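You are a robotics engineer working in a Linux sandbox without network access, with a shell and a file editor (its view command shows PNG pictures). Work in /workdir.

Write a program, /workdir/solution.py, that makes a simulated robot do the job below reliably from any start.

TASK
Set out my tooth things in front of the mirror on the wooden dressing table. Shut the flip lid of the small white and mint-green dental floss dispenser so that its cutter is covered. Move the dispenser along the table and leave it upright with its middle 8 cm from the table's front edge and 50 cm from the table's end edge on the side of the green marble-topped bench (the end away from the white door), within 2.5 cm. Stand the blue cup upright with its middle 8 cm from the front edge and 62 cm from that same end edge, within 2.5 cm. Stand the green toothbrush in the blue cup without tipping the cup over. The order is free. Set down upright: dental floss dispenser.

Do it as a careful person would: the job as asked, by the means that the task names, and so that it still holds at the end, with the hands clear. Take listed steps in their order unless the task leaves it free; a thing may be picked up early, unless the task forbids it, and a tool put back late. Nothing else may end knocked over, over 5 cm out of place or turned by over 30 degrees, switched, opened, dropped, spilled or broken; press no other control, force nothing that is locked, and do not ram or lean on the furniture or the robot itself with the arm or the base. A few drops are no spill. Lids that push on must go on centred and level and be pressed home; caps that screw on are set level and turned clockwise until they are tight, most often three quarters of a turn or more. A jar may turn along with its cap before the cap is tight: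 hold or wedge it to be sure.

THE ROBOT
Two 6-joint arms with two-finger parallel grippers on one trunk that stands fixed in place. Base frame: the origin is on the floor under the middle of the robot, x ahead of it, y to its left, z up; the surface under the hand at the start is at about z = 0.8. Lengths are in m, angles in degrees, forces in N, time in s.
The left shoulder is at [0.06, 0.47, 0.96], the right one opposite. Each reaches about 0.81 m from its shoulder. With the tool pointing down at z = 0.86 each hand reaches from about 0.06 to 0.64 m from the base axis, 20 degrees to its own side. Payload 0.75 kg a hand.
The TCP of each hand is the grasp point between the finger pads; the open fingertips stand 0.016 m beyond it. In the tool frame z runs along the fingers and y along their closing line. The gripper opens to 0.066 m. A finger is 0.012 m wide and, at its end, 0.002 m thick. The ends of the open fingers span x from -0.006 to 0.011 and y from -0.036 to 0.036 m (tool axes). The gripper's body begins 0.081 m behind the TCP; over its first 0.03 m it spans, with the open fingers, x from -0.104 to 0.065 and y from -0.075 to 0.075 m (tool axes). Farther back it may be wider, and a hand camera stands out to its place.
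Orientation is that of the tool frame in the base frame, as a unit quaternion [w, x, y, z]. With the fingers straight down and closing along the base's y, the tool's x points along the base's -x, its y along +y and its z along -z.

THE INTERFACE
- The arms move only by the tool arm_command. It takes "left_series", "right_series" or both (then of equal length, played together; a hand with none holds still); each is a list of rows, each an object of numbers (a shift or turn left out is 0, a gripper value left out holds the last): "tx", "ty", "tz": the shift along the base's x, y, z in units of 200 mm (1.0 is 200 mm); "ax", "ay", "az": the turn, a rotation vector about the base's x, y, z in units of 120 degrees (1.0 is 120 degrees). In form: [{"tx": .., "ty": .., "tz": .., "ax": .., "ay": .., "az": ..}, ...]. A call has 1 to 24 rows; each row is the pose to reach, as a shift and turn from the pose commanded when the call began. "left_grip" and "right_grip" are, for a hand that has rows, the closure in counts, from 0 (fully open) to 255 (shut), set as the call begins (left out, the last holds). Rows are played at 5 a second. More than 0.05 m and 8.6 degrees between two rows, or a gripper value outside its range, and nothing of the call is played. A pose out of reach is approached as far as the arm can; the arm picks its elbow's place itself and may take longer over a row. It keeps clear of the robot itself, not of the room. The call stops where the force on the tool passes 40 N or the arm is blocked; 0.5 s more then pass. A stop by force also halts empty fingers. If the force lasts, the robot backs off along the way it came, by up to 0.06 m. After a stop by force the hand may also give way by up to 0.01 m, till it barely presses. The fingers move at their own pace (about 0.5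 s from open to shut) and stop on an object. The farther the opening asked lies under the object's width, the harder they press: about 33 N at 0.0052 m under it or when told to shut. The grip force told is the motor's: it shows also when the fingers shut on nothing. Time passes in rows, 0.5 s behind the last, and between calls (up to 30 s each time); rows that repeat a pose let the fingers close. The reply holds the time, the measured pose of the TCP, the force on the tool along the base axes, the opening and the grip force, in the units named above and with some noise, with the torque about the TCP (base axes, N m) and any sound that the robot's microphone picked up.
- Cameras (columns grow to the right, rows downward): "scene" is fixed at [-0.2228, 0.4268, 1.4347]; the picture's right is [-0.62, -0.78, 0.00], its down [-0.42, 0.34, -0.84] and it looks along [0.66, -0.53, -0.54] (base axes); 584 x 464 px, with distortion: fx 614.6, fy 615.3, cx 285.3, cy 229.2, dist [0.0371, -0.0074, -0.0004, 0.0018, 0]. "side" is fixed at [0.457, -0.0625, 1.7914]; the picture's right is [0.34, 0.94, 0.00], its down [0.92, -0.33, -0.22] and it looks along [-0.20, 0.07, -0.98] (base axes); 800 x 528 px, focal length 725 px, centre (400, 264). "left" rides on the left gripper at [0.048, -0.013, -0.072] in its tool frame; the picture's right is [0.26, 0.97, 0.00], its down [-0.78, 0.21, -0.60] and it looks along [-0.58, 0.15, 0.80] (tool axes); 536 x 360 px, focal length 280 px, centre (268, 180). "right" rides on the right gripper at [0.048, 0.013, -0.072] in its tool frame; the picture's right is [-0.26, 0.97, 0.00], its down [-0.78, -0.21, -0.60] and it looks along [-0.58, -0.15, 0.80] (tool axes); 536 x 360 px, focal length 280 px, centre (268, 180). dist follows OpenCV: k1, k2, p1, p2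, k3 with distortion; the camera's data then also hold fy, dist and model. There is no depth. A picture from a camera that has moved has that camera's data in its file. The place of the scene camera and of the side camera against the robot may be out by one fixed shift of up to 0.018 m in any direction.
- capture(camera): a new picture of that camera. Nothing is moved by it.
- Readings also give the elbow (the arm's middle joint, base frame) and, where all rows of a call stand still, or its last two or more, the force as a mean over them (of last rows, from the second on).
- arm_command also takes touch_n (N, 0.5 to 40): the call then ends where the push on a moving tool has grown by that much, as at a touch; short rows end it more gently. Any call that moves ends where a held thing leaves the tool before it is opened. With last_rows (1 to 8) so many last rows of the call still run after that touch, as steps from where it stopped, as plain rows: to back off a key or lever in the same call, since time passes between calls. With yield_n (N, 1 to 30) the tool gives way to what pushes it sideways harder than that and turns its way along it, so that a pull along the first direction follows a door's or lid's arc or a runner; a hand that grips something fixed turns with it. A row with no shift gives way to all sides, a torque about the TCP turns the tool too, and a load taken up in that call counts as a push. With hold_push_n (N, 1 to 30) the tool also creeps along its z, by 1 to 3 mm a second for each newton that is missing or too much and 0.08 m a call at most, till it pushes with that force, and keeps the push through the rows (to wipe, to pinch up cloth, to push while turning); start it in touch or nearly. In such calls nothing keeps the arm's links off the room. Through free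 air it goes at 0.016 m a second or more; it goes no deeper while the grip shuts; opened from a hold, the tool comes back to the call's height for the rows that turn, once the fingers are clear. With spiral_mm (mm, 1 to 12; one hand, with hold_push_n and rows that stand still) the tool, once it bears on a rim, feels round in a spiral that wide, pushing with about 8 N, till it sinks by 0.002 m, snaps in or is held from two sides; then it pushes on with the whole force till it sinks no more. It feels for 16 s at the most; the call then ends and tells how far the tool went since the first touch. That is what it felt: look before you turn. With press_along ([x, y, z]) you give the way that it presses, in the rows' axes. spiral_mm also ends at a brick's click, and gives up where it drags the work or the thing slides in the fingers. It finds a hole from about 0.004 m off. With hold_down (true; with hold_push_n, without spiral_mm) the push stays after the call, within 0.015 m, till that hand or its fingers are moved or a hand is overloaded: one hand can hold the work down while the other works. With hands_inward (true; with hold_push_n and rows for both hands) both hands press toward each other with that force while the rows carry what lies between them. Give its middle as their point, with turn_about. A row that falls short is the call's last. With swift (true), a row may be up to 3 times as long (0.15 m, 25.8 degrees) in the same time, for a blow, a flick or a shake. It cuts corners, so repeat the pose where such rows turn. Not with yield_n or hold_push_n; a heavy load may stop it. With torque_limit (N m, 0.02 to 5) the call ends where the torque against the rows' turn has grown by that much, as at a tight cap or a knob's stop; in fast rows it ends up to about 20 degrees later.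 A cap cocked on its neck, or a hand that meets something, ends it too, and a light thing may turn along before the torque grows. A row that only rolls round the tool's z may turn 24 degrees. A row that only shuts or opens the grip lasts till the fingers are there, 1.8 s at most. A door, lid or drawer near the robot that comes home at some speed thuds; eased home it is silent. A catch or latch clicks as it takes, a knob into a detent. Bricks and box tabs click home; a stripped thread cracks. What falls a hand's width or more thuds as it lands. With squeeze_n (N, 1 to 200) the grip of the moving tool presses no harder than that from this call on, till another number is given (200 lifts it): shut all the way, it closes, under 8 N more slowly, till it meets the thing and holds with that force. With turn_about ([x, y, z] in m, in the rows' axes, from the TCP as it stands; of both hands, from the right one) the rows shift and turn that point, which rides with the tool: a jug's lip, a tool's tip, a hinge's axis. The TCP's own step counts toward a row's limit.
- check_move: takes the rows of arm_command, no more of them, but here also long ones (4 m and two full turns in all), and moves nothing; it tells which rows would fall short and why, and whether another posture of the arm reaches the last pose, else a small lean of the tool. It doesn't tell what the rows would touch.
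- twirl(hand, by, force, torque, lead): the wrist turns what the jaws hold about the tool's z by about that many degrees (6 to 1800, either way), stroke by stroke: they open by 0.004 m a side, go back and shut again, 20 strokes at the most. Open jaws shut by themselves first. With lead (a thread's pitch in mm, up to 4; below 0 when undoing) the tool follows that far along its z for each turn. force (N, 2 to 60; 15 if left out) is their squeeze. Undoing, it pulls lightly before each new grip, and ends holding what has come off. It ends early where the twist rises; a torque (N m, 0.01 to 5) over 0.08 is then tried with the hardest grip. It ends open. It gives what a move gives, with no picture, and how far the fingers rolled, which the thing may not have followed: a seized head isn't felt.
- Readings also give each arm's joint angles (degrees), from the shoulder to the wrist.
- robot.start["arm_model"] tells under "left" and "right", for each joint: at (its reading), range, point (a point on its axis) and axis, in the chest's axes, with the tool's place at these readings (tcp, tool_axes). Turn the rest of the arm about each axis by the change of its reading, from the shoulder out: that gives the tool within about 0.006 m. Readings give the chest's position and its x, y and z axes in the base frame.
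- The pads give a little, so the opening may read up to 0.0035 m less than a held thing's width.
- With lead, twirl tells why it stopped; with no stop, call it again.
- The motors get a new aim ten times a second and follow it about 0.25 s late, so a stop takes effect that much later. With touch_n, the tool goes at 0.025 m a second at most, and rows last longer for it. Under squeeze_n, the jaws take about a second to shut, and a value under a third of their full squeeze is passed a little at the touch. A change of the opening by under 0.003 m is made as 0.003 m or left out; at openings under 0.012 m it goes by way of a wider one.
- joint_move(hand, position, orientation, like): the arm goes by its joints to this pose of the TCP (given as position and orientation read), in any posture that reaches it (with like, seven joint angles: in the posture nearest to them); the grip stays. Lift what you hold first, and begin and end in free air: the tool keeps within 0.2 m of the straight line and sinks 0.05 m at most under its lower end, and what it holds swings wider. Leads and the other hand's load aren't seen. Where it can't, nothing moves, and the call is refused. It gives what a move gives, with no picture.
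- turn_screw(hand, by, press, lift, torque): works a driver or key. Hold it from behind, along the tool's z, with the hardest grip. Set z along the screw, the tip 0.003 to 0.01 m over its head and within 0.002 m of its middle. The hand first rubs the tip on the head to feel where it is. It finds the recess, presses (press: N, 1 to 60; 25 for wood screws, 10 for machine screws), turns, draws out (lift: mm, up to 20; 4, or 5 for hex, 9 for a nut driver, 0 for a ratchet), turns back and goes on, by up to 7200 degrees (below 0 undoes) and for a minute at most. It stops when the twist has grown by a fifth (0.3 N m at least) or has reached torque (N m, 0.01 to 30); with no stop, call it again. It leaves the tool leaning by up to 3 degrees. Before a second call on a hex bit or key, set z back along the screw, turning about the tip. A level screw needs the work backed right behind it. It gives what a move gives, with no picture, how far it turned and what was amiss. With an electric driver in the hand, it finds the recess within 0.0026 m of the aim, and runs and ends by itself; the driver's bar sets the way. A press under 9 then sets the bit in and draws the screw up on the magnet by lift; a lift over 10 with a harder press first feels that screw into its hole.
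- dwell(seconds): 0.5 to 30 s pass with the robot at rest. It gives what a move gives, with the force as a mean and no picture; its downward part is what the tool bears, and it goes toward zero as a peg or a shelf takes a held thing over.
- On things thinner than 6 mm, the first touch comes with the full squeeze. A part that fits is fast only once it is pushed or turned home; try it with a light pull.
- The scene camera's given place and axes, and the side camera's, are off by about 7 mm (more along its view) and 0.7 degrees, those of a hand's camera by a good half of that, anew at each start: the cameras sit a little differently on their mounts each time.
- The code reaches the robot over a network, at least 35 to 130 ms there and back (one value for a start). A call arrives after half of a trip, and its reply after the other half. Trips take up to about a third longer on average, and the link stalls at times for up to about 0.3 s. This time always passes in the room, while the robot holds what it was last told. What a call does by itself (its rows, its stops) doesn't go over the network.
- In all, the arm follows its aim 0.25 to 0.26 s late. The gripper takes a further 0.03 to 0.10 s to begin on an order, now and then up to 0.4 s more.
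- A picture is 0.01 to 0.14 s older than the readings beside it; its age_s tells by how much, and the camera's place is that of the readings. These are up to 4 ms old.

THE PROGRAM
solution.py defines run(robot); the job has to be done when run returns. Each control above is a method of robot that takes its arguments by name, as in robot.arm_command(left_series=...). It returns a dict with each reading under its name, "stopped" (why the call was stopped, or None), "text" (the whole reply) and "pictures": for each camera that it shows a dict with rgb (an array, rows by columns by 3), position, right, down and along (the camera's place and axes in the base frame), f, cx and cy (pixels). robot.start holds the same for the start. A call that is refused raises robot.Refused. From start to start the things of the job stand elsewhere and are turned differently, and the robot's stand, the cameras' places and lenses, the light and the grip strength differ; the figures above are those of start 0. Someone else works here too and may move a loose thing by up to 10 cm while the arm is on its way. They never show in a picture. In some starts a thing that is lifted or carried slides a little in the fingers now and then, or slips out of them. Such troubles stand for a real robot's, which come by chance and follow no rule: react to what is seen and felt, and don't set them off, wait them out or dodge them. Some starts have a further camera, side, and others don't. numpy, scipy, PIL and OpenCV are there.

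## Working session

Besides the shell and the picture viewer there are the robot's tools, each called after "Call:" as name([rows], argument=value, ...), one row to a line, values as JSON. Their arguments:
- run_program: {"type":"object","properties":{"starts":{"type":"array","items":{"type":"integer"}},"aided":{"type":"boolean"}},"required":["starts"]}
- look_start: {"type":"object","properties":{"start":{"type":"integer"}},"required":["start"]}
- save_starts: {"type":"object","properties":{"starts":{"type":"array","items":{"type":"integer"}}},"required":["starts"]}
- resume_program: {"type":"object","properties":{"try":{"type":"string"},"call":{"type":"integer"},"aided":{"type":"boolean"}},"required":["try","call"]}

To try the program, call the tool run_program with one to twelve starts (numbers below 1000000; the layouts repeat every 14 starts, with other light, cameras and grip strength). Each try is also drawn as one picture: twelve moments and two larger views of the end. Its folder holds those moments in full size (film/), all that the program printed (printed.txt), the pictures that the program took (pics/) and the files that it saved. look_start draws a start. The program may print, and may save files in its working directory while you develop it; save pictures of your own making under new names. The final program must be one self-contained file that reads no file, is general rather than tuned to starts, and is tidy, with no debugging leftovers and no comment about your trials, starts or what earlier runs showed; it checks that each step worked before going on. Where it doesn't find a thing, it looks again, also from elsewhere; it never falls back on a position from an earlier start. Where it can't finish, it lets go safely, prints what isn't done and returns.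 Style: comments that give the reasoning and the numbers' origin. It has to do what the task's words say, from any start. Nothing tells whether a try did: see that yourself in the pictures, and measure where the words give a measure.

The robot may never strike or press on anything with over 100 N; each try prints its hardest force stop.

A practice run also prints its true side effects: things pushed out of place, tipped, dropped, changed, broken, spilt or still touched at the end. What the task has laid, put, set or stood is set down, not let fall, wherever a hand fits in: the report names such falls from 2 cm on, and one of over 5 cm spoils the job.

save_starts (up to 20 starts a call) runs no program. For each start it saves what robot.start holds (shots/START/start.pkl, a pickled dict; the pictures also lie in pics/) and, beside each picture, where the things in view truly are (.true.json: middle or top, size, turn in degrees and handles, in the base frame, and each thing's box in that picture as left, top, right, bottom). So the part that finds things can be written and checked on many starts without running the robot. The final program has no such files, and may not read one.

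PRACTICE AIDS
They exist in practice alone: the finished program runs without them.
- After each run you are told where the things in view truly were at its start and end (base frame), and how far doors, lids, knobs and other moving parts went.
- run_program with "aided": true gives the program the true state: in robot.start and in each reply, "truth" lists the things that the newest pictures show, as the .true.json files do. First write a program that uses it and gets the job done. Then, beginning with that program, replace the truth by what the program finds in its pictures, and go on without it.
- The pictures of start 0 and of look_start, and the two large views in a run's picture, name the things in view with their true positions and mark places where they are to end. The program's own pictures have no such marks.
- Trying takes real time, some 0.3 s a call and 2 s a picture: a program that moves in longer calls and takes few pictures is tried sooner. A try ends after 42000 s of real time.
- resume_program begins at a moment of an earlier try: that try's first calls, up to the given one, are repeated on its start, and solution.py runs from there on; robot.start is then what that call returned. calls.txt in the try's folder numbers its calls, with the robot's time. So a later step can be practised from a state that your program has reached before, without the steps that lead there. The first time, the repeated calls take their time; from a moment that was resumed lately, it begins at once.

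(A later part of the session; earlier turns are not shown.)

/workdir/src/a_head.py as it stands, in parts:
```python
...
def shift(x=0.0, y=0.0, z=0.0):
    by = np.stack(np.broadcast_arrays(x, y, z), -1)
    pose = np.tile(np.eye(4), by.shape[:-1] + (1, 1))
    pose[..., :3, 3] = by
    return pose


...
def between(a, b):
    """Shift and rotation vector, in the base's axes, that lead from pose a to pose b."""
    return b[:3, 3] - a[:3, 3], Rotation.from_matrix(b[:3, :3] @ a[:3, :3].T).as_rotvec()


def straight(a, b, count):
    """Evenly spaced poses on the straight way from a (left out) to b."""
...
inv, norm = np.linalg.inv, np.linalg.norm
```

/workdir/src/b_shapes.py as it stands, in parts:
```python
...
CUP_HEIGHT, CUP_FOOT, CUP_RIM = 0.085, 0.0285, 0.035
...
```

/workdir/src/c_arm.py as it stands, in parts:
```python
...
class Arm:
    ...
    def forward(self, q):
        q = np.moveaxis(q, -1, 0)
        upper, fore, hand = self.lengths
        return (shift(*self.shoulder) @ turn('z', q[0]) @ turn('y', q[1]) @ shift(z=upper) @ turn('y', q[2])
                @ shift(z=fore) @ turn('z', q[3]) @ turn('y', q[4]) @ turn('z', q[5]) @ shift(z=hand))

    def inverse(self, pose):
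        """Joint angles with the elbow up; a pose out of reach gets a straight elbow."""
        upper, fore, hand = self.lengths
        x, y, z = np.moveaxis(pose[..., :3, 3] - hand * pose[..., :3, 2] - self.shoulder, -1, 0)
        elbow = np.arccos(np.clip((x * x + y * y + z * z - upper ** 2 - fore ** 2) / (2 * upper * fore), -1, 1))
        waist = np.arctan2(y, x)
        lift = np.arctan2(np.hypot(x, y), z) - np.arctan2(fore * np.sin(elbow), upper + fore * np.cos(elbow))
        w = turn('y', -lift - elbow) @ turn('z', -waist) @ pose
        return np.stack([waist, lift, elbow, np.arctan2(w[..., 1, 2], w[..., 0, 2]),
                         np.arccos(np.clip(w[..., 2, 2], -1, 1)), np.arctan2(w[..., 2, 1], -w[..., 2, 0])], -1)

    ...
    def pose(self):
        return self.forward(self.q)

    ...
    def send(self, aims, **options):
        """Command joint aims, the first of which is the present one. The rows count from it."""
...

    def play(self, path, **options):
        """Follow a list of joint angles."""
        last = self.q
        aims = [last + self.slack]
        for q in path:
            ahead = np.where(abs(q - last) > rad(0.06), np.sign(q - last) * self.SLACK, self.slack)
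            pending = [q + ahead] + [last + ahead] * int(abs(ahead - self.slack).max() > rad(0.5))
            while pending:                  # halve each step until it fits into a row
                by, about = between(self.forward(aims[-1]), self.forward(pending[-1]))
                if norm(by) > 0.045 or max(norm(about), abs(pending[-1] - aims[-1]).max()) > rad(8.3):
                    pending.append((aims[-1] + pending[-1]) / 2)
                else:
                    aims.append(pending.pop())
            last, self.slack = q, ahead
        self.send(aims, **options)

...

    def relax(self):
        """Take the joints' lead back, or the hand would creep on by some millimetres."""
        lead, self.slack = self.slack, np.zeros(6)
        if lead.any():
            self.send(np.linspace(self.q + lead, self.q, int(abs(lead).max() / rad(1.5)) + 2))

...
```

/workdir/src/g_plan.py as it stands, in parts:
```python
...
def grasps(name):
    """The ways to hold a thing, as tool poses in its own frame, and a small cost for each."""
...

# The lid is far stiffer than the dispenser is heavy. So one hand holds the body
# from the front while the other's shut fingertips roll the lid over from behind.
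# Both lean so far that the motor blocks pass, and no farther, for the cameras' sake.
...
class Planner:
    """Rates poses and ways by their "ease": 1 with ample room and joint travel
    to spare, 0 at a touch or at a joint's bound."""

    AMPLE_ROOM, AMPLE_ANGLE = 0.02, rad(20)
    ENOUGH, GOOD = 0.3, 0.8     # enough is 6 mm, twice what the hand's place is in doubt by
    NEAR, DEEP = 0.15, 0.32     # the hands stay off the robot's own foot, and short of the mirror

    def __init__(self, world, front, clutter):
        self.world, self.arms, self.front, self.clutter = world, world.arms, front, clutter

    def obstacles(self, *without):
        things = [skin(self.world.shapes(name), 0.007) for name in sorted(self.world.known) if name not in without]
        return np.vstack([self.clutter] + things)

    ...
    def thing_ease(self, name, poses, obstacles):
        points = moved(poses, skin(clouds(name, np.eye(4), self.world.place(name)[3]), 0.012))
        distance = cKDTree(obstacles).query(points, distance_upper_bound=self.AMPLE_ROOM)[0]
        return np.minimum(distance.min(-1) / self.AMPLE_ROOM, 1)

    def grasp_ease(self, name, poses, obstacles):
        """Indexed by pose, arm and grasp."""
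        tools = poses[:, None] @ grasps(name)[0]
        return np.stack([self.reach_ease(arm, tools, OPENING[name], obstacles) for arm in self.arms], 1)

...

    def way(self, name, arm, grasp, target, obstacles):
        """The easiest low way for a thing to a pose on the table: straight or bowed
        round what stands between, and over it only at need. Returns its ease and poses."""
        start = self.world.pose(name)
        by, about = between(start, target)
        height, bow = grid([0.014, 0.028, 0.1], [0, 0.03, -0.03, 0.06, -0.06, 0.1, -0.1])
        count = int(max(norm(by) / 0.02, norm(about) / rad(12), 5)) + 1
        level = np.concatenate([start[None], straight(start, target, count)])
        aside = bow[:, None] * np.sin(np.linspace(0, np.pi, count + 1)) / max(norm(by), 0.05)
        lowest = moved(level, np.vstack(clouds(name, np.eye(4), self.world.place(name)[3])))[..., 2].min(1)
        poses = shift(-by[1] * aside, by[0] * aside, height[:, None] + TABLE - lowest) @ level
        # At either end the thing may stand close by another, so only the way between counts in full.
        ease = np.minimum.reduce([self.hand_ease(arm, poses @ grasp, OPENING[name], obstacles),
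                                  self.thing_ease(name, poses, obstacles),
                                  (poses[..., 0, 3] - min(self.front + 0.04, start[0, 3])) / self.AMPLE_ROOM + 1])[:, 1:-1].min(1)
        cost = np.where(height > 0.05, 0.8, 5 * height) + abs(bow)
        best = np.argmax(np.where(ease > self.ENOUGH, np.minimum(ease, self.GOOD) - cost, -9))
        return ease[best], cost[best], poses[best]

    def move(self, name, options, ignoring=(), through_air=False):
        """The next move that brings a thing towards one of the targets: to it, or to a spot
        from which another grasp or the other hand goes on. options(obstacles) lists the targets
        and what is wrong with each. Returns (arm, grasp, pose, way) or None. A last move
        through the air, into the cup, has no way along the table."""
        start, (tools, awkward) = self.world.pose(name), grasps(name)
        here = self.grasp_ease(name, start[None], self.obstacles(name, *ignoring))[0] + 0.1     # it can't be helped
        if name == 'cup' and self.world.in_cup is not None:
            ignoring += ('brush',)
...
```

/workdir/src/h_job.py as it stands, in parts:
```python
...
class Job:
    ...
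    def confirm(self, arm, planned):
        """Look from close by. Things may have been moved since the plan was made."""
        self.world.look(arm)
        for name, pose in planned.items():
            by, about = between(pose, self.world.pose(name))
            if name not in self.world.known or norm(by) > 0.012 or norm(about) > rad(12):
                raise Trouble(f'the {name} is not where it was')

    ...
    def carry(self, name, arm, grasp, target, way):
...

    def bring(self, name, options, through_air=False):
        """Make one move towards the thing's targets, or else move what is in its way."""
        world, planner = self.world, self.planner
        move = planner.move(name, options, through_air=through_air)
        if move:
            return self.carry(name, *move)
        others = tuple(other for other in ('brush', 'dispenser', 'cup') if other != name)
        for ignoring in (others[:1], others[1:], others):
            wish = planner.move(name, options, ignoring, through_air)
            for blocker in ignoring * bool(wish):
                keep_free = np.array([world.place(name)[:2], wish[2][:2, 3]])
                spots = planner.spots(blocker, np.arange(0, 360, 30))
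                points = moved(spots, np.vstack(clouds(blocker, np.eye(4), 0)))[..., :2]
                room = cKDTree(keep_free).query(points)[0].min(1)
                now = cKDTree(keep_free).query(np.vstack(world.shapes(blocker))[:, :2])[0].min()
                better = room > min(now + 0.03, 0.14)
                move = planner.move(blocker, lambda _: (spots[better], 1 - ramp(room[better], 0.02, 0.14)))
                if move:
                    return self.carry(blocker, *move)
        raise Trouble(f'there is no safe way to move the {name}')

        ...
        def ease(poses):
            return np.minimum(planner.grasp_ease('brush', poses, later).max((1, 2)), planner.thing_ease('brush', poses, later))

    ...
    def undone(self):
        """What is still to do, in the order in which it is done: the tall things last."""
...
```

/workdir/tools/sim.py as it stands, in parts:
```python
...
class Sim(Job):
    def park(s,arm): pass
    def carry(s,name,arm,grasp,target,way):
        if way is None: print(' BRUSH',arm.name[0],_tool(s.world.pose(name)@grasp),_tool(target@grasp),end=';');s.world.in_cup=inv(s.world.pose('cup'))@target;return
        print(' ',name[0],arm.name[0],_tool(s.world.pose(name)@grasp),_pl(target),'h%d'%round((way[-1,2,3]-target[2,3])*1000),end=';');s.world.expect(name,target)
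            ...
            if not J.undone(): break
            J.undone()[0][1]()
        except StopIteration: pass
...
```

```bash
cd /workdir; python3 - <<'EOF'
import sys;sys.path.insert(0,'tools');from ed import *
# ---- arm
sub('c_arm','''    def inverse(self, pose):
        """Joint angles with the elbow up; a pose out of reach gets a straight elbow."""''','''    def inverse(self, pose, least_bend=0.0):
        """Joint angles with the elbow up; for a pose out of reach, the elbow keeps its least bend."""''')
sub('c_arm',"/ (2 * upper * fore), -1, 1))","/ (2 * upper * fore), -1, np.cos(least_bend)))")
cut('c_arm','    def play(','    def relax(','''    def play(self, path):
        """Follow a list of joint angles. Each call starts from the readings, so errors don't add up."""
        path = list(path)
        while path:
            last = self.q
            aims = [last + self.slack]
            while path and len(aims) < 22:
                q = path.pop(0)
                ahead = np.where(abs(q - last) > rad(0.06), np.sign(q - last) * self.SLACK, self.slack)
                pending = [q + ahead] + [last + ahead] * int(abs(ahead - self.slack).max() > rad(0.5))
                while pending:              # halve each step until it fits into a row
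                    by, about = between(self.forward(aims[-1]), self.forward(pending[-1]))
                    if norm(by) > 0.045 or max(norm(about), abs(pending[-1] - aims[-1]).max()) > rad(8.3):
                        pending.append((aims[-1] + pending[-1]) / 2)
                    else:
                        aims.append(pending.pop())
                last, self.slack = q, ahead
            self.send(aims)

    def line(self, pose, within=0.001, tries=4):
        """Go straight to a pose, and again while friction leaves the tool short of it."""
        for attempt in range(tries):
            before = self.pose
            by, about = between(before, pose)
            count = int(max(norm(by) / 0.02, norm(about) / rad(6))) + 1
            self.play(self.inverse(straight(before, pose, count), self.LOW[2]))
            by, about = between(self.pose, pose)
            if norm(by) < within and norm(about) < within * 15:
                break
            if attempt and norm(by) > 0.004 and norm(between(before, self.pose)[0]) < 0.001:
                self.slack = self.slack + attempt * (self.inverse(pose) - self.q)     # it bears on something
                break

''')
# ---- planner
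cut('g_plan','    def way(','        by, about','''    def way(self, name, arm, grasp, start, target, obstacles):
        """The easiest low way for a thing between two poses on the table: straight or bowed
        round what stands between, and over it only at need. Returns its ease, cost and poses."""
''')
cut('g_plan','    def move(',None,'''    def move(self, name, options, ignoring=(), into_cup=False):
        """The next move that brings a thing towards one of the targets: to it, or to a spot
        from which another grasp or the other hand goes on. options(obstacles) lists the targets
        and what is wrong with each. Returns (arm, grasp, pose, way) or None.
        The move into the cup goes through the air and has no way along the table."""
        start, (tools, awkward) = self.world.pose(name), grasps(name)
        here = self.grasp_ease(name, start[None], self.obstacles(name, *ignoring))[0] + 0.1     # it can't be helped
        if name == 'cup' and self.world.in_cup is not None:
            ignoring += ('brush',)
        obstacles = self.obstacles(name, *ignoring)
        targets, drawback = options(obstacles)
        if not len(targets) or here.max() <= self.enough:
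            return None

        def rated(ease):
            return np.where(ease > self.enough, np.minimum(ease, self.GOOD), -np.inf)

        def at(poses, obstacles):
            return rated(np.minimum(self.grasp_ease(name, poses, obstacles), self.thing_ease(name, poses, obstacles)[:, None, None]))

        def search(start, poses, ease, cost, trials, check=lambda i: True):
            """Finding a way takes time, so only the most promising poses and grasps are tried."""
            swing = Rotation.from_matrix(poses[:, :3, :3] @ start[:3, :3].T).magnitude()
            cost = cost + 0.4 * norm(poses[:, :3, 3] - start[:3, 3], axis=1) + 0.04 * swing
            score, best, best_score = ease - awkward - cost[:, None, None], None, -np.inf
            for _ in range(trials):
                i, a, g = np.unravel_index(score.argmax(), score.shape)
                if score[i, a, g] <= best_score + 0.08:
                    break
                room, detour, way = 1, 0, None
                if not into_cup or i >= len(targets):
                    room, detour, way = self.way(name, self.arms[a], tools[g], start, poses[i], obstacles)
                total = score[i, a, g] - detour - max(ease[i, a, g] - room, 0)
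                if room > self.enough and total > best_score:
                    if check(i):
                        best, best_score = (self.arms[a], tools[g], poses[i], way), total
                    else:
                        score[i] = -np.inf
                score[i, a] -= 0.1
                score[i, a, g] = -np.inf
            return best

        there = at(targets, self.obstacles(name, 'cup', *ignoring) if into_cup else obstacles)
        if into_cup:
            there = np.minimum(there, at(HOVER @ targets, self.clutter))
        spots = self.spots(name, np.arange(0, 360, 180 if name == 'cup' else 30))
        halfway = at(spots, obstacles)
        onward = np.minimum(halfway, (there - drawback[:, None, None]).max(0)).max((1, 2))

        def leads_on(i):
            i -= len(targets)
            return i < 0 or search(spots[i], targets, np.minimum(halfway[i], there), drawback, 6) is not None

        return search(start, np.concatenate([targets, spots]), np.minimum(rated(here), np.concatenate([there, halfway])),
                      np.r_[drawback, 0.7 + self.GOOD - onward], 60, leads_on)


''')
sub('g_plan','''    ENOUGH, GOOD = 0.3, 0.8     # enough is 6 mm, twice what the hand's place is in doubt by
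''','''    GOOD = 0.8
''')
sub('g_plan','''world, world.arms, front, clutter
''','''world, world.arms, front, clutter
        self.enough = 0.3       # 6 mm, twice what the hand's place is in doubt by
''')
sub('g_plan','np.where(ease > self.ENOUGH, np.minimum(ease, self.GOOD) - cost','np.where(ease > self.enough, np.minimum(ease, self.GOOD) - cost')
sub('g_plan','''
# The lid is far''','''HOVER = shift(z=CUP_HEIGHT + 0.008)     # lifts the brush's tail from the cup's bottom to 17 mm over its rim

# The lid is far''')
sub('tools/sim.py','J.undone()[0][1]()','next(iter(J.undone().values()))()')
sub('tools/sim.py','def carry(s,name,arm,grasp,target,way):','def carry(s,name,arm,grasp,target,way):\n        s.n=getattr(s,"n",0)+1')
EOF
sed -i 's/through_air/into_cup/g' src/h_job.py; (OMP_NUM_THREADS=1 python3 tools/sim.py 0 1 2 3 4 5 6 > /tmp/a.txt & OMP_NUM_THREADS=1 python3 tools/sim.py 7 8 9 10 11 12 13 >/tmp/b.txt; wait); cat /tmp/a.txt /tmp/b.txt | cut -c1-250
```

```text
0:  d l -24/30 330,120,0 h28; LID r;  d l 90/0 350,160,0 h14;  c r 20/4 350,40,0 h14; BRUSH l -80/30 15/38; 4s
1:  d r 3/30 330,120,180 h28; LID l;  d l -90/0 350,60,180 h14;  c r 180/4 350,-60,0 h14; BRUSH l 100/0 -90/68; 4s
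2:  d l -121/15 350,160,180 h14; LID l;  c r 20/4 350,40,0 h14; BRUSH l -88/30 15/38; 2s
3:  d l -16/15 350,110,180 h28; LID l;  c r -20/4 350,-10,0 h14; BRUSH l 177/0 -90/68; 3s
4:  d r -165/0 450,-80,0 h14; LID r;  d r 90/30 350,110,0 h28;  c l -80/4 350,-10,0 h14; BRUSH l 79/15 -90/53; 4s
5:  d r -34/15 360,40,0 h14; LID r;  d l 90/0 350,110,0 h14;  c r -20/4 350,-10,0 h14; BRUSH l 95/0 -90/68; 4s
6:  d l -111/30 350,60,180 h14; LID l;  c r 180/4 350,-60,0 h14; BRUSH l -84/30 -30/38; 3s
7:  c r -20/4 450,-240,0 h14;  d r 34/0 360,-80,0 h14; LID r;  b l 0/30 450,120,180 h14;  d l -90/30 350,60,0 h14;  c r 180/4 350,-60,0 h14; BRUSH l -0/15 -120/53; 9s
8:  d r -139/0 330,0,0 h14; LID r;  d l 90/0 350,60,0 h14;  c r 180/4 350,-60,0 h14; BRUSH l -89/30 -30/38; 4s
9:  d r -64/0 330,-120,180 h14; LID l;  d l -90/30 350,160,180 h28;  c l -100/4 350,40,0 h14; BRUSH l 0/0 -135/68; 4s
10:  d l -32/30 380,80,0 h14; LID r;  b l -91/30 500,80,90 h14;  d l 90/0 400,160,0 h14;  c r 21/25 400,40,0 h14; BRUSH l -90/30 15/38; 5s
11:  d r 3/15 350,60,180 h14; LID l;  c r 180/4 350,-60,0 h14; BRUSH l 68/0 -105/68; 3s
12:  d l -134/30 350,110,180 h28; LID l;  b l 10/30 480,120,-150 h14;  c r -20/4 350,-10,0 h14; BRUSH l 30/15 -120/53; 5s
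13:  d r -175/0 330,-40,60 h14;  d l -30/15 330,80,0 h14; LID r;  d l 90/0 350,60,0 h14;  c r 180/4 350,-60,0 h14; BRUSH l 69/0 -105/68; 6s
```

```bash
cd /workdir; ls; ls src tools dev; wc -l src/*; cat tools/mk.sh; cat dev/hook.py
```

```text
dev
pics
runs
shots
solution.py
src
start0
tools
view
dev:
base.py
e1.py
e2.py
e3.py
e4.py
e5.py
e6.py
e7.py
hook.py
kin.py
resume.py
vis.py

src:
a_head.py
b_shapes.py
c_arm.py
d_view.py
e_world.py
f_table.py
g_plan.py
h_job.py

tools:
aims.py
camerr.py
cmap.py
col2.py
colstat.py
crops.py
ed.py
fing.py
fingfit.py
mk.sh
mont.py
reg.py
replay.py
show.sh
sim.py
slips.py
t1.py
t2.py
t3.py
t4.py
t5.py
t6.py
t7.py
t8.py
t9.py
track.py
truth.py
  102 src/a_head.py
   65 src/b_shapes.py
  160 src/c_arm.py
  200 src/d_view.py
  184 src/e_world.py
   40 src/f_table.py
  178 src/g_plan.py
  363 src/h_job.py
 1292 total
#!/bin/bash
cd /workdir; cat src/[a-h]_*.py dev/hook.py > solution.py; python3 -m pyflakes solution.py 2>/dev/null | grep -v redefinition; python3 -c "compile(open('solution.py').read(),'s','exec')"
import pickle,time,os,sys,traceback
np.set_printoptions(precision=1,suppress=True,linewidth=220,floatmode='fixed',sign=' ')
NAMES={'cup':'rinse cup','dispenser':'dental floss box','brush':'toothbrush','lid':'dental floss box lid'}
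LOG=[];TRUTH={};OUT=open('dev.txt','w');STATES={};JOB=[]
def say(*a): print(f'[{len(LOG)-1}]',*a,file=OUT,flush=True)
_call=Link.call
def _logged(self,control,**kw):
    if not LOG: LOG.append(('start',{},self.robot.start));TRUTH.update({t['name']:t for t in self.robot.start.get('truth',[]) or []})
    if control=='capture' and JOB:
        W=JOB[0].world;STATES[len(LOG)]=dict(x=W.x.copy(),covariance=W.covariance.copy(),known=set(W.known),in_cup=W.in_cup,holding={a.name:h for a,h in JOB[0].holding.items()})
    o=_call(self,control,**kw);LOG.append((control,kw,o));TRUTH.update({t['name']:t for t in o.get('truth',[]) or []})
    if o.get('stopped'): say('STOPPED',o['stopped'])
    if o.get('heard'): say('HEARD',o['heard'])
    return o
Link.call=_logged
def tr(n):
    t=TRUTH.get(NAMES[n],{});return ' '.join(str(t[k]) for k in('centre','yaw','tilt','now') if k in t)
def note(job,arm,pose):
    say('  tip',(inv(pose@HINGE)@arm.pose@TIP)[:3,3]*1000,arm.read('ft_force'),'lid',tr('lid').split(' ')[-1],'| body',tr('dispenser'))
def _wrap(cls,name,before=None,after=None):
    f=getattr(cls,name)
    def g(self,*a,**k):
        t=time.process_time()
        if before: before(self,*a,**k)
        r=f(self,*a,**k)
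        if after: after(self,r,time.process_time()-t,*a,**k)
        return r
    setattr(cls,name,g)
def _pl(P): return np.r_[P[:3,3]*1000,np.degrees(np.arctan2(P[1,0],P[0,0]))]
def _tool(P): return 'head %.0f tilt %.0f'%(np.degrees(np.arctan2(P[1,2],P[0,2])),np.degrees(np.arccos(np.clip(-P[2,2],-1,1))))
_U=[1000,1000,57.3,57.3,57.3]
_wrap(World,'look',after=lambda s,r,t,arm,*a,**k: say(' look',arm.name,'%.0fs'%t,'lost:%s'%({'cup','brush','dispenser'}-s.known) if len(s.known)<3 else '',' | '.join(f"{n} {s.place(n)*_U} {tr(n)}" for n in r.shows)) if hasattr(JOB[0],'planner') else None)
_wrap(World,'find_standing',after=lambda s,r,t,*a: say('standing',r,s.info,tr('brush')))
_wrap(Job,'survey',after=lambda s,r,t: say('surveyed',{k:v*1000 for k,v in s.goals.items()},np.degrees(s.world.x[:12]),'%.0fs'%t,*[f"\n    {n} {s.world.place(n)*_U} {tr(n)}" for n in s.world.known]))
_wrap(Planner,'move',after=lambda s,r,t,name,o,*a,**k: say('plan',name,'%.0fs'%t,*a,*([r[0].name,_tool(s.world.pose(name)@r[1]),'to',_pl(r[2]),'lift',None if r[3] is None else round((r[3][-1,2,3]-r[2][2,3])*1000)] if r else ['NONE'])))
_wrap(Job,'grip',after=lambda s,r,t,arm,name,grasp,*a: say('grip',arm.name,name,'gap',arm.gap,'err',between(r,grasp)[0]*1000))
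for _n in ('shut_lid','set_out','stand_brush','find','inspect'): _wrap(Job,_n,before=lambda s,*a,_n=_n: say('==',_n,*a))
def run(robot):
    try: JOB.append(Job(robot));JOB[0].run()
    except Exception: say('CRASH',traceback.format_exc()[-700:])
    finally: pickle.dump(LOG,open('log.pkl','wb'));pickle.dump(STATES,open('states.pkl','wb'))
```

```bash
cd /workdir; cat src/a_head.py src/b_shapes.py src/c_arm.py
```

```text
"""Set out the tooth things on the dressing table."""
from collections import Counter
from functools import lru_cache, partial

import cv2
import numpy as np
from numpy import radians as rad
from scipy.ndimage import binary_erosion, distance_transform_edt
from scipy.spatial import ConvexHull, cKDTree
from scipy.spatial.transform import Rotation

TABLE = 0.8            # height of the table top, from the robot's description
OPEN = 0.066           # widest opening of the jaws


class Trouble(Exception):
    """A step did not go as planned; the job looks again and decides anew."""


class GiveUp(Exception):
    """The job cannot be finished."""


# ---------------------------------------------------------------- geometry
# Poses are 4 x 4 matrices and angles radians. Most helpers take whole stacks.

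def turn(axis, angle):
    angle = np.asarray(angle, float)
    i, j = {'x': (1, 2), 'y': (2, 0), 'z': (0, 1)}[axis]
    pose = np.tile(np.eye(4), angle.shape + (1, 1))
    pose[..., i, i] = pose[..., j, j] = np.cos(angle)
    pose[..., j, i] = np.sin(angle)
    pose[..., i, j] = -np.sin(angle)
    return pose


def shift(x=0.0, y=0.0, z=0.0):
    by = np.stack(np.broadcast_arrays(x, y, z), -1)
    pose = np.tile(np.eye(4), by.shape[:-1] + (1, 1))
    pose[..., :3, 3] = by
    return pose


def nudge(six):
    """The pose given by a shift and a rotation vector."""
    pose = shift(*six[:3])
    pose[:3, :3] = cv2.Rodrigues(np.array(six[3:6], float))[0]
    return pose


def moved(pose, points):
    return np.asarray(points) @ np.swapaxes(pose[..., :3, :3], -1, -2) + pose[..., None, :3, 3]


def between(a, b):
    """Shift and rotation vector, in the base's axes, that lead from pose a to pose b."""
    return b[:3, 3] - a[:3, 3], Rotation.from_matrix(b[:3, :3] @ a[:3, :3].T).as_rotvec()


def straight(a, b, count):
    """Evenly spaced poses on the straight way from a (left out) to b."""
    by, about = between(a, b)
    share = np.arange(1, count + 1)[:, None] / count
    poses = shift(*(a[:3, 3] + share * by).T)
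    poses[:, :3, :3] = Rotation.from_rotvec(share * about).as_matrix() @ a[:3, :3]
    return poses


def leaning(heading, tilt, roll=0.0):
    """A tool whose fingers lean from straight down towards the heading."""
    return turn('z', heading) @ turn('y', np.pi - np.asarray(tilt)) @ turn('z', roll)


def grid(*axes):
    return [a.ravel() for a in np.meshgrid(*axes, indexing='ij')]


def box(x, y, z):
    return np.stack(grid(x, y, z), -1)


def skin(shapes, step):
    """Points about a step apart all over some convex shapes."""
    points = []
    for corners in shapes:
        a, b = grid(*[np.linspace(0, 1, int(norm(np.ptp(corners, axis=0)) / step) + 2)] * 2)
        points.append((np.c_[a, b * (1 - a), (1 - b) * (1 - a)] @ corners[ConvexHull(corners).simplices]).reshape(-1, 3))
    points = np.vstack(points)
    return points[np.unique(np.round(points / step) @ (1, 1e3, 1e6), return_index=True)[1]]


def wrapped(angle):
    return (angle + np.pi) % (2 * np.pi) - np.pi


def ramp(value, low, high):
    return np.clip((value - low) / (high - low), 0, 1)


inv, norm = np.linalg.inv, np.linalg.norm


# ---------------------------------------------------------------- the things
# Each thing is a few convex parts, with sizes measured in close pictures.

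def rounded_box(size, radius):
    u, v = grid(*[np.linspace(0, np.pi / 2, 4)] * 2)
    corner = np.unique(np.c_[np.cos(u) * np.cos(v), np.sin(u) * np.cos(v), np.sin(v)].round(6), axis=0)
    signs = box(*[(-1, 1)] * 3)
    return ((np.array(size) / 2 + radius * (corner - 1)) * signs[:, None]).reshape(-1, 3)


def rings(profile, count):
    a = np.arange(count) * 2 * np.pi / count
    return np.vstack([np.c_[r * np.cos(a), r * np.sin(a), np.full(count, z)] for z, r in profile])


# The cup, about the middle of its foot.
CUP_HEIGHT, CUP_FOOT, CUP_RIM = 0.085, 0.0285, 0.035
CUP = rings([(0, CUP_FOOT), (CUP_HEIGHT, CUP_RIM)], 32)

# The dispenser, about the middle of its body: x along the hinge, which is at the back (+y).
BODY_SIZE = np.array([0.040, 0.016, 0.036])
BODY = rounded_box(BODY_SIZE, 0.006)
HINGE = shift(0, 0.008, 0.018)
LID = rounded_box((0.040, 0.017, 0.012), 0.0048) + (0, -0.008, 0.006)

# The toothbrush, about the middle of its axis: x towards the head, z along the bristles.
BRUSH_HALF, BRUSH_AXIS = 0.093, 0.0054
HANDLE = moved(turn('y', np.pi / 2), rings([(-0.093, 0.0034), (-0.049, 0.0058), (0, 0.0045), (0.0345, 0.0029)], 12))
NECK = moved(turn('y', np.pi / 2), rings([(0.0345, 0.0029), (0.065, 0.0029)], 12))
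HEAD = rounded_box((0.028, 0.011, 0.014), 0.002) + (0.079, 0, 0.0036)


def parts(name, bend=0.0):
    """(points, colour) of each part; bend is the lid's opening or the brush's roll."""
    if name == 'cup':
        return [(CUP, 'blue')]
    if name == 'dispenser':
        return [(BODY, 'white'), (moved(HINGE @ turn('x', -bend), LID), 'lid')]
    return [(HANDLE, 'green'), (NECK, 'green'), (moved(turn('x', bend), HEAD), 'any')]


def resting(name, place):
    """The pose of a thing on the table at place = (x, y, yaw, bend, tip); tip is 0 unless it fell over."""
    x, y, yaw, bend, tip = place
    lean = turn('x', tip)
    low = -BRUSH_AXIS if name == 'brush' else np.vstack(clouds(name, lean, bend))[:, 2].min()
    return shift(x, y, TABLE - low) @ turn('z', yaw * (name != 'cup' or abs(tip) > 0.1)) @ lean


def upright(name, x, y, yaw):
    return shift(x, y) @ turn('z', yaw) @ resting(name, np.zeros(5))


def leaning_in_cup(around, x, y, reach):
    """The brush in the cup's frame: its tail at (x, y) on the bottom, which is 7 mm thick,
    and its handle passing the rim at "reach" from the axis; all turned by "around"."""
    lean = np.arctan2(np.hypot(reach - x, y), CUP_HEIGHT - 0.007)
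    return (turn('z', around) @ shift(x, y, 0.007) @ turn('z', np.arctan2(-y, reach - x))
            @ turn('y', lean - np.pi / 2) @ shift(BRUSH_HALF))


def clouds(name, pose, bend):
    return [moved(pose, points) for points, _ in parts(name, bend)]


# ---------------------------------------------------------------- the arms

# The hand camera sees the fingers' edges and must not take them for a thing's.
# Their shape is that of the description, with the taper measured in pictures.
FINGER_EDGES = np.array([(0.0157, 0.0144, -0.0182), (0.0082, 0.0004, 0.0168),
                         (-0.0018, 0.0, 0.0158), (-0.0138, 0.0032, -0.0192)])
FINGER = np.array([(0.0085, 0, 0.017), (-0.002, 0, 0.016), (0.0085, 0.002, 0.016), (0.0235, 0.029, -0.053),
                   (0.0235, 0.006, -0.053), (-0.026, 0.006, -0.053), (-0.026, 0.029, -0.053)])
KNUCKLE = np.array([(x, y, z) for x, z in ((0.022, -0.04), (0.029, -0.047), (0.031, -0.056), (0, -0.056))
                    for y in (0.005, 0.029)])
# Behind them: the rail, the camera, the motor block, its stalk and the wrist.
PALM = [box((-0.022, 0.022), (-0.075, 0.075), (-0.105, -0.066)), box((0.044, 0.065), (-0.025, 0.025), (-0.09, -0.068)),
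        box((-0.104, -0.057), (-0.025, 0.025), (-0.128, -0.095)), box((-0.06, -0.02), (-0.015, 0.015), (-0.135, -0.1)),
        box((-0.03, 0.03), (-0.03, 0.03), (-0.22, -0.11))]
TIP = shift(0.003, 0, 0.016)        # the middle of the fingertips
CLEAR_SIGHT = np.array([-0.3, 0, 0.954])        # the way that the camera sees out between them


def both_fingers(points, gap):
    return [(points + (0, gap / 2, 0)) * (1, side, 1) for side in (-1, 1)]


def hand_shapes(gap):
    return PALM + both_fingers(FINGER, gap) + both_fingers(KNUCKLE, gap)


class Arm:
    """Kinematics and motion of one arm.

    The joints read a few degrees wrong, by offsets that stay the same through a
    job. The survey estimates them; poses and angles here are the true ones.
    """

    # Friction holds each joint back from its aim by at least this much, as
    # measured by moving it to and fro. It is added ahead, in the joint's direction.
    SLACK = rad([0.15, 0.9, 0.3, 0.0, 0.05, 0.0])
    # Within the joints' ranges, and well off the stretched elbow and the straight wrist.
    LOW, HIGH = rad([-150, -25, 20, -150, 14, -165]), rad([150, 76, 150, 150, 118, 165])

    def __init__(self, link, name):
        self.link, self.name = link, name
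        start = link.reading
        model = start['arm_model'][name]
        joints = np.array([model['point'][1], model['point'][3], model['point'][5], model['tcp']])
        self.shoulder = start['chest position'] + joints[0]
        self.lengths = norm(np.diff(joints, axis=0), axis=1)
        self.side = np.sign(self.shoulder[1])
        self.offsets, self.slack = np.zeros(6), np.zeros(6)

    def forward(self, q):
        q = np.moveaxis(q, -1, 0)
        upper, fore, hand = self.lengths
        return (shift(*self.shoulder) @ turn('z', q[0]) @ turn('y', q[1]) @ shift(z=upper) @ turn('y', q[2])
                @ shift(z=fore) @ turn('z', q[3]) @ turn('y', q[4]) @ turn('z', q[5]) @ shift(z=hand))

    def inverse(self, pose, least_bend=0.0):
        """Joint angles with the elbow up; for a pose out of reach, the elbow keeps its least bend."""
        upper, fore, hand = self.lengths
        x, y, z = np.moveaxis(pose[..., :3, 3] - hand * pose[..., :3, 2] - self.shoulder, -1, 0)
        elbow = np.arccos(np.clip((x * x + y * y + z * z - upper ** 2 - fore ** 2) / (2 * upper * fore), -1, np.cos(least_bend)))
        waist = np.arctan2(y, x)
        lift = np.arctan2(np.hypot(x, y), z) - np.arctan2(fore * np.sin(elbow), upper + fore * np.cos(elbow))
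        w = turn('y', -lift - elbow) @ turn('z', -waist) @ pose
        return np.stack([waist, lift, elbow, np.arctan2(w[..., 1, 2], w[..., 0, 2]),
                         np.arccos(np.clip(w[..., 2, 2], -1, 1)), np.arctan2(w[..., 2, 1], -w[..., 2, 0])], -1)

    def leeway(self, q):
        """The least angle by which a joint stays within its bounds."""
        return np.minimum(q - self.LOW, self.HIGH - q).min(-1)

    def read(self, what):
        return np.array(self.link.reading[f'{self.name}_{what}'])

    def read_pose(self):
        pose = shift(*self.read('position'))
        pose[:3, :3] = Rotation.from_quat(np.roll(self.read('orientation'), -1)).as_matrix()
        return pose

    @property
    def q(self):
        return self.inverse(self.read_pose()) + self.offsets

    @property
    def pose(self):
        return self.forward(self.q)

    @property
    def gap(self):
        return float(self.read('finger_gap'))

    def send(self, aims, **options):
        """Command joint aims, the first of which is the present one. The rows count from it."""
        poses = self.forward(np.array(aims) - self.offsets)
        for first in range(0, len(poses) - 1, 24):
            steps = [between(poses[first], pose) for pose in poses[first + 1:first + 25]]
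            rows = [dict(zip(('tx', 'ty', 'tz', 'ax', 'ay', 'az'), np.r_[by / 0.2, about / rad(120)].tolist()))
                    for by, about in steps]
            stopped = self.link.call('arm_command', **{self.name + '_series': rows}, **options)['stopped']
            if stopped:
                self.slack = np.zeros(6)
                raise Trouble(f'the {self.name} arm was stopped: {stopped}')

    def play(self, path):
        """Follow a list of joint angles. Each call starts from the readings, so errors don't add up."""
        path = list(path)
        while path:
            last = self.q
            aims = [last + self.slack]
            while path and len(aims) < 22:
                q = path.pop(0)
                ahead = np.where(abs(q - last) > rad(0.06), np.sign(q - last) * self.SLACK, self.slack)
                pending = [q + ahead] + [last + ahead] * int(abs(ahead - self.slack).max() > rad(0.5))
                while pending:              # halve each step until it fits into a row
                    by, about = between(self.forward(aims[-1]), self.forward(pending[-1]))
                    if norm(by) > 0.045 or max(norm(about), abs(pending[-1] - aims[-1]).max()) > rad(8.3):
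                        pending.append((aims[-1] + pending[-1]) / 2)
                    else:
                        aims.append(pending.pop())
                last, self.slack = q, ahead
            self.send(aims)

    def line(self, pose, within=0.001, tries=4):
        """Go straight to a pose, and again while friction leaves the tool short of it."""
        for attempt in range(tries):
            before = self.pose
            by, about = between(before, pose)
            count = int(max(norm(by) / 0.02, norm(about) / rad(6))) + 1
            self.play(self.inverse(straight(before, pose, count), self.LOW[2]))
            by, about = between(self.pose, pose)
            if norm(by) < within and norm(about) < within * 15:
                break
            if attempt and norm(by) > 0.004 and norm(between(before, self.pose)[0]) < 0.001:
                self.slack = self.slack + attempt * (self.inverse(pose) - self.q)     # it bears on something
                break

    def relax(self):
        """Take the joints' lead back, or the hand would creep on by some millimetres."""
        lead, self.slack = self.slack, np.zeros(6)
        if lead.any():
            self.send(np.linspace(self.q + lead, self.q, int(abs(lead).max() / rad(1.5)) + 2))

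    def jaws(self, gap, squeeze=200):
        if abs(gap - self.gap) > 0.003:
            self.relax()
            self.send([self.q] * 2, squeeze_n=squeeze, **{self.name + '_grip': round(255 * (1 - gap / OPEN))})


class Link:
    """The robot, with its newest readings."""

    def __init__(self, robot):
        self.robot, self.reading, self.heard = robot, dict(robot.start), ''

    def call(self, control, **arguments):
        reply = getattr(self.robot, control)(**arguments)
        self.reading.update(reply)
        self.heard += str(reply.get('heard') or '')
        return reply
```

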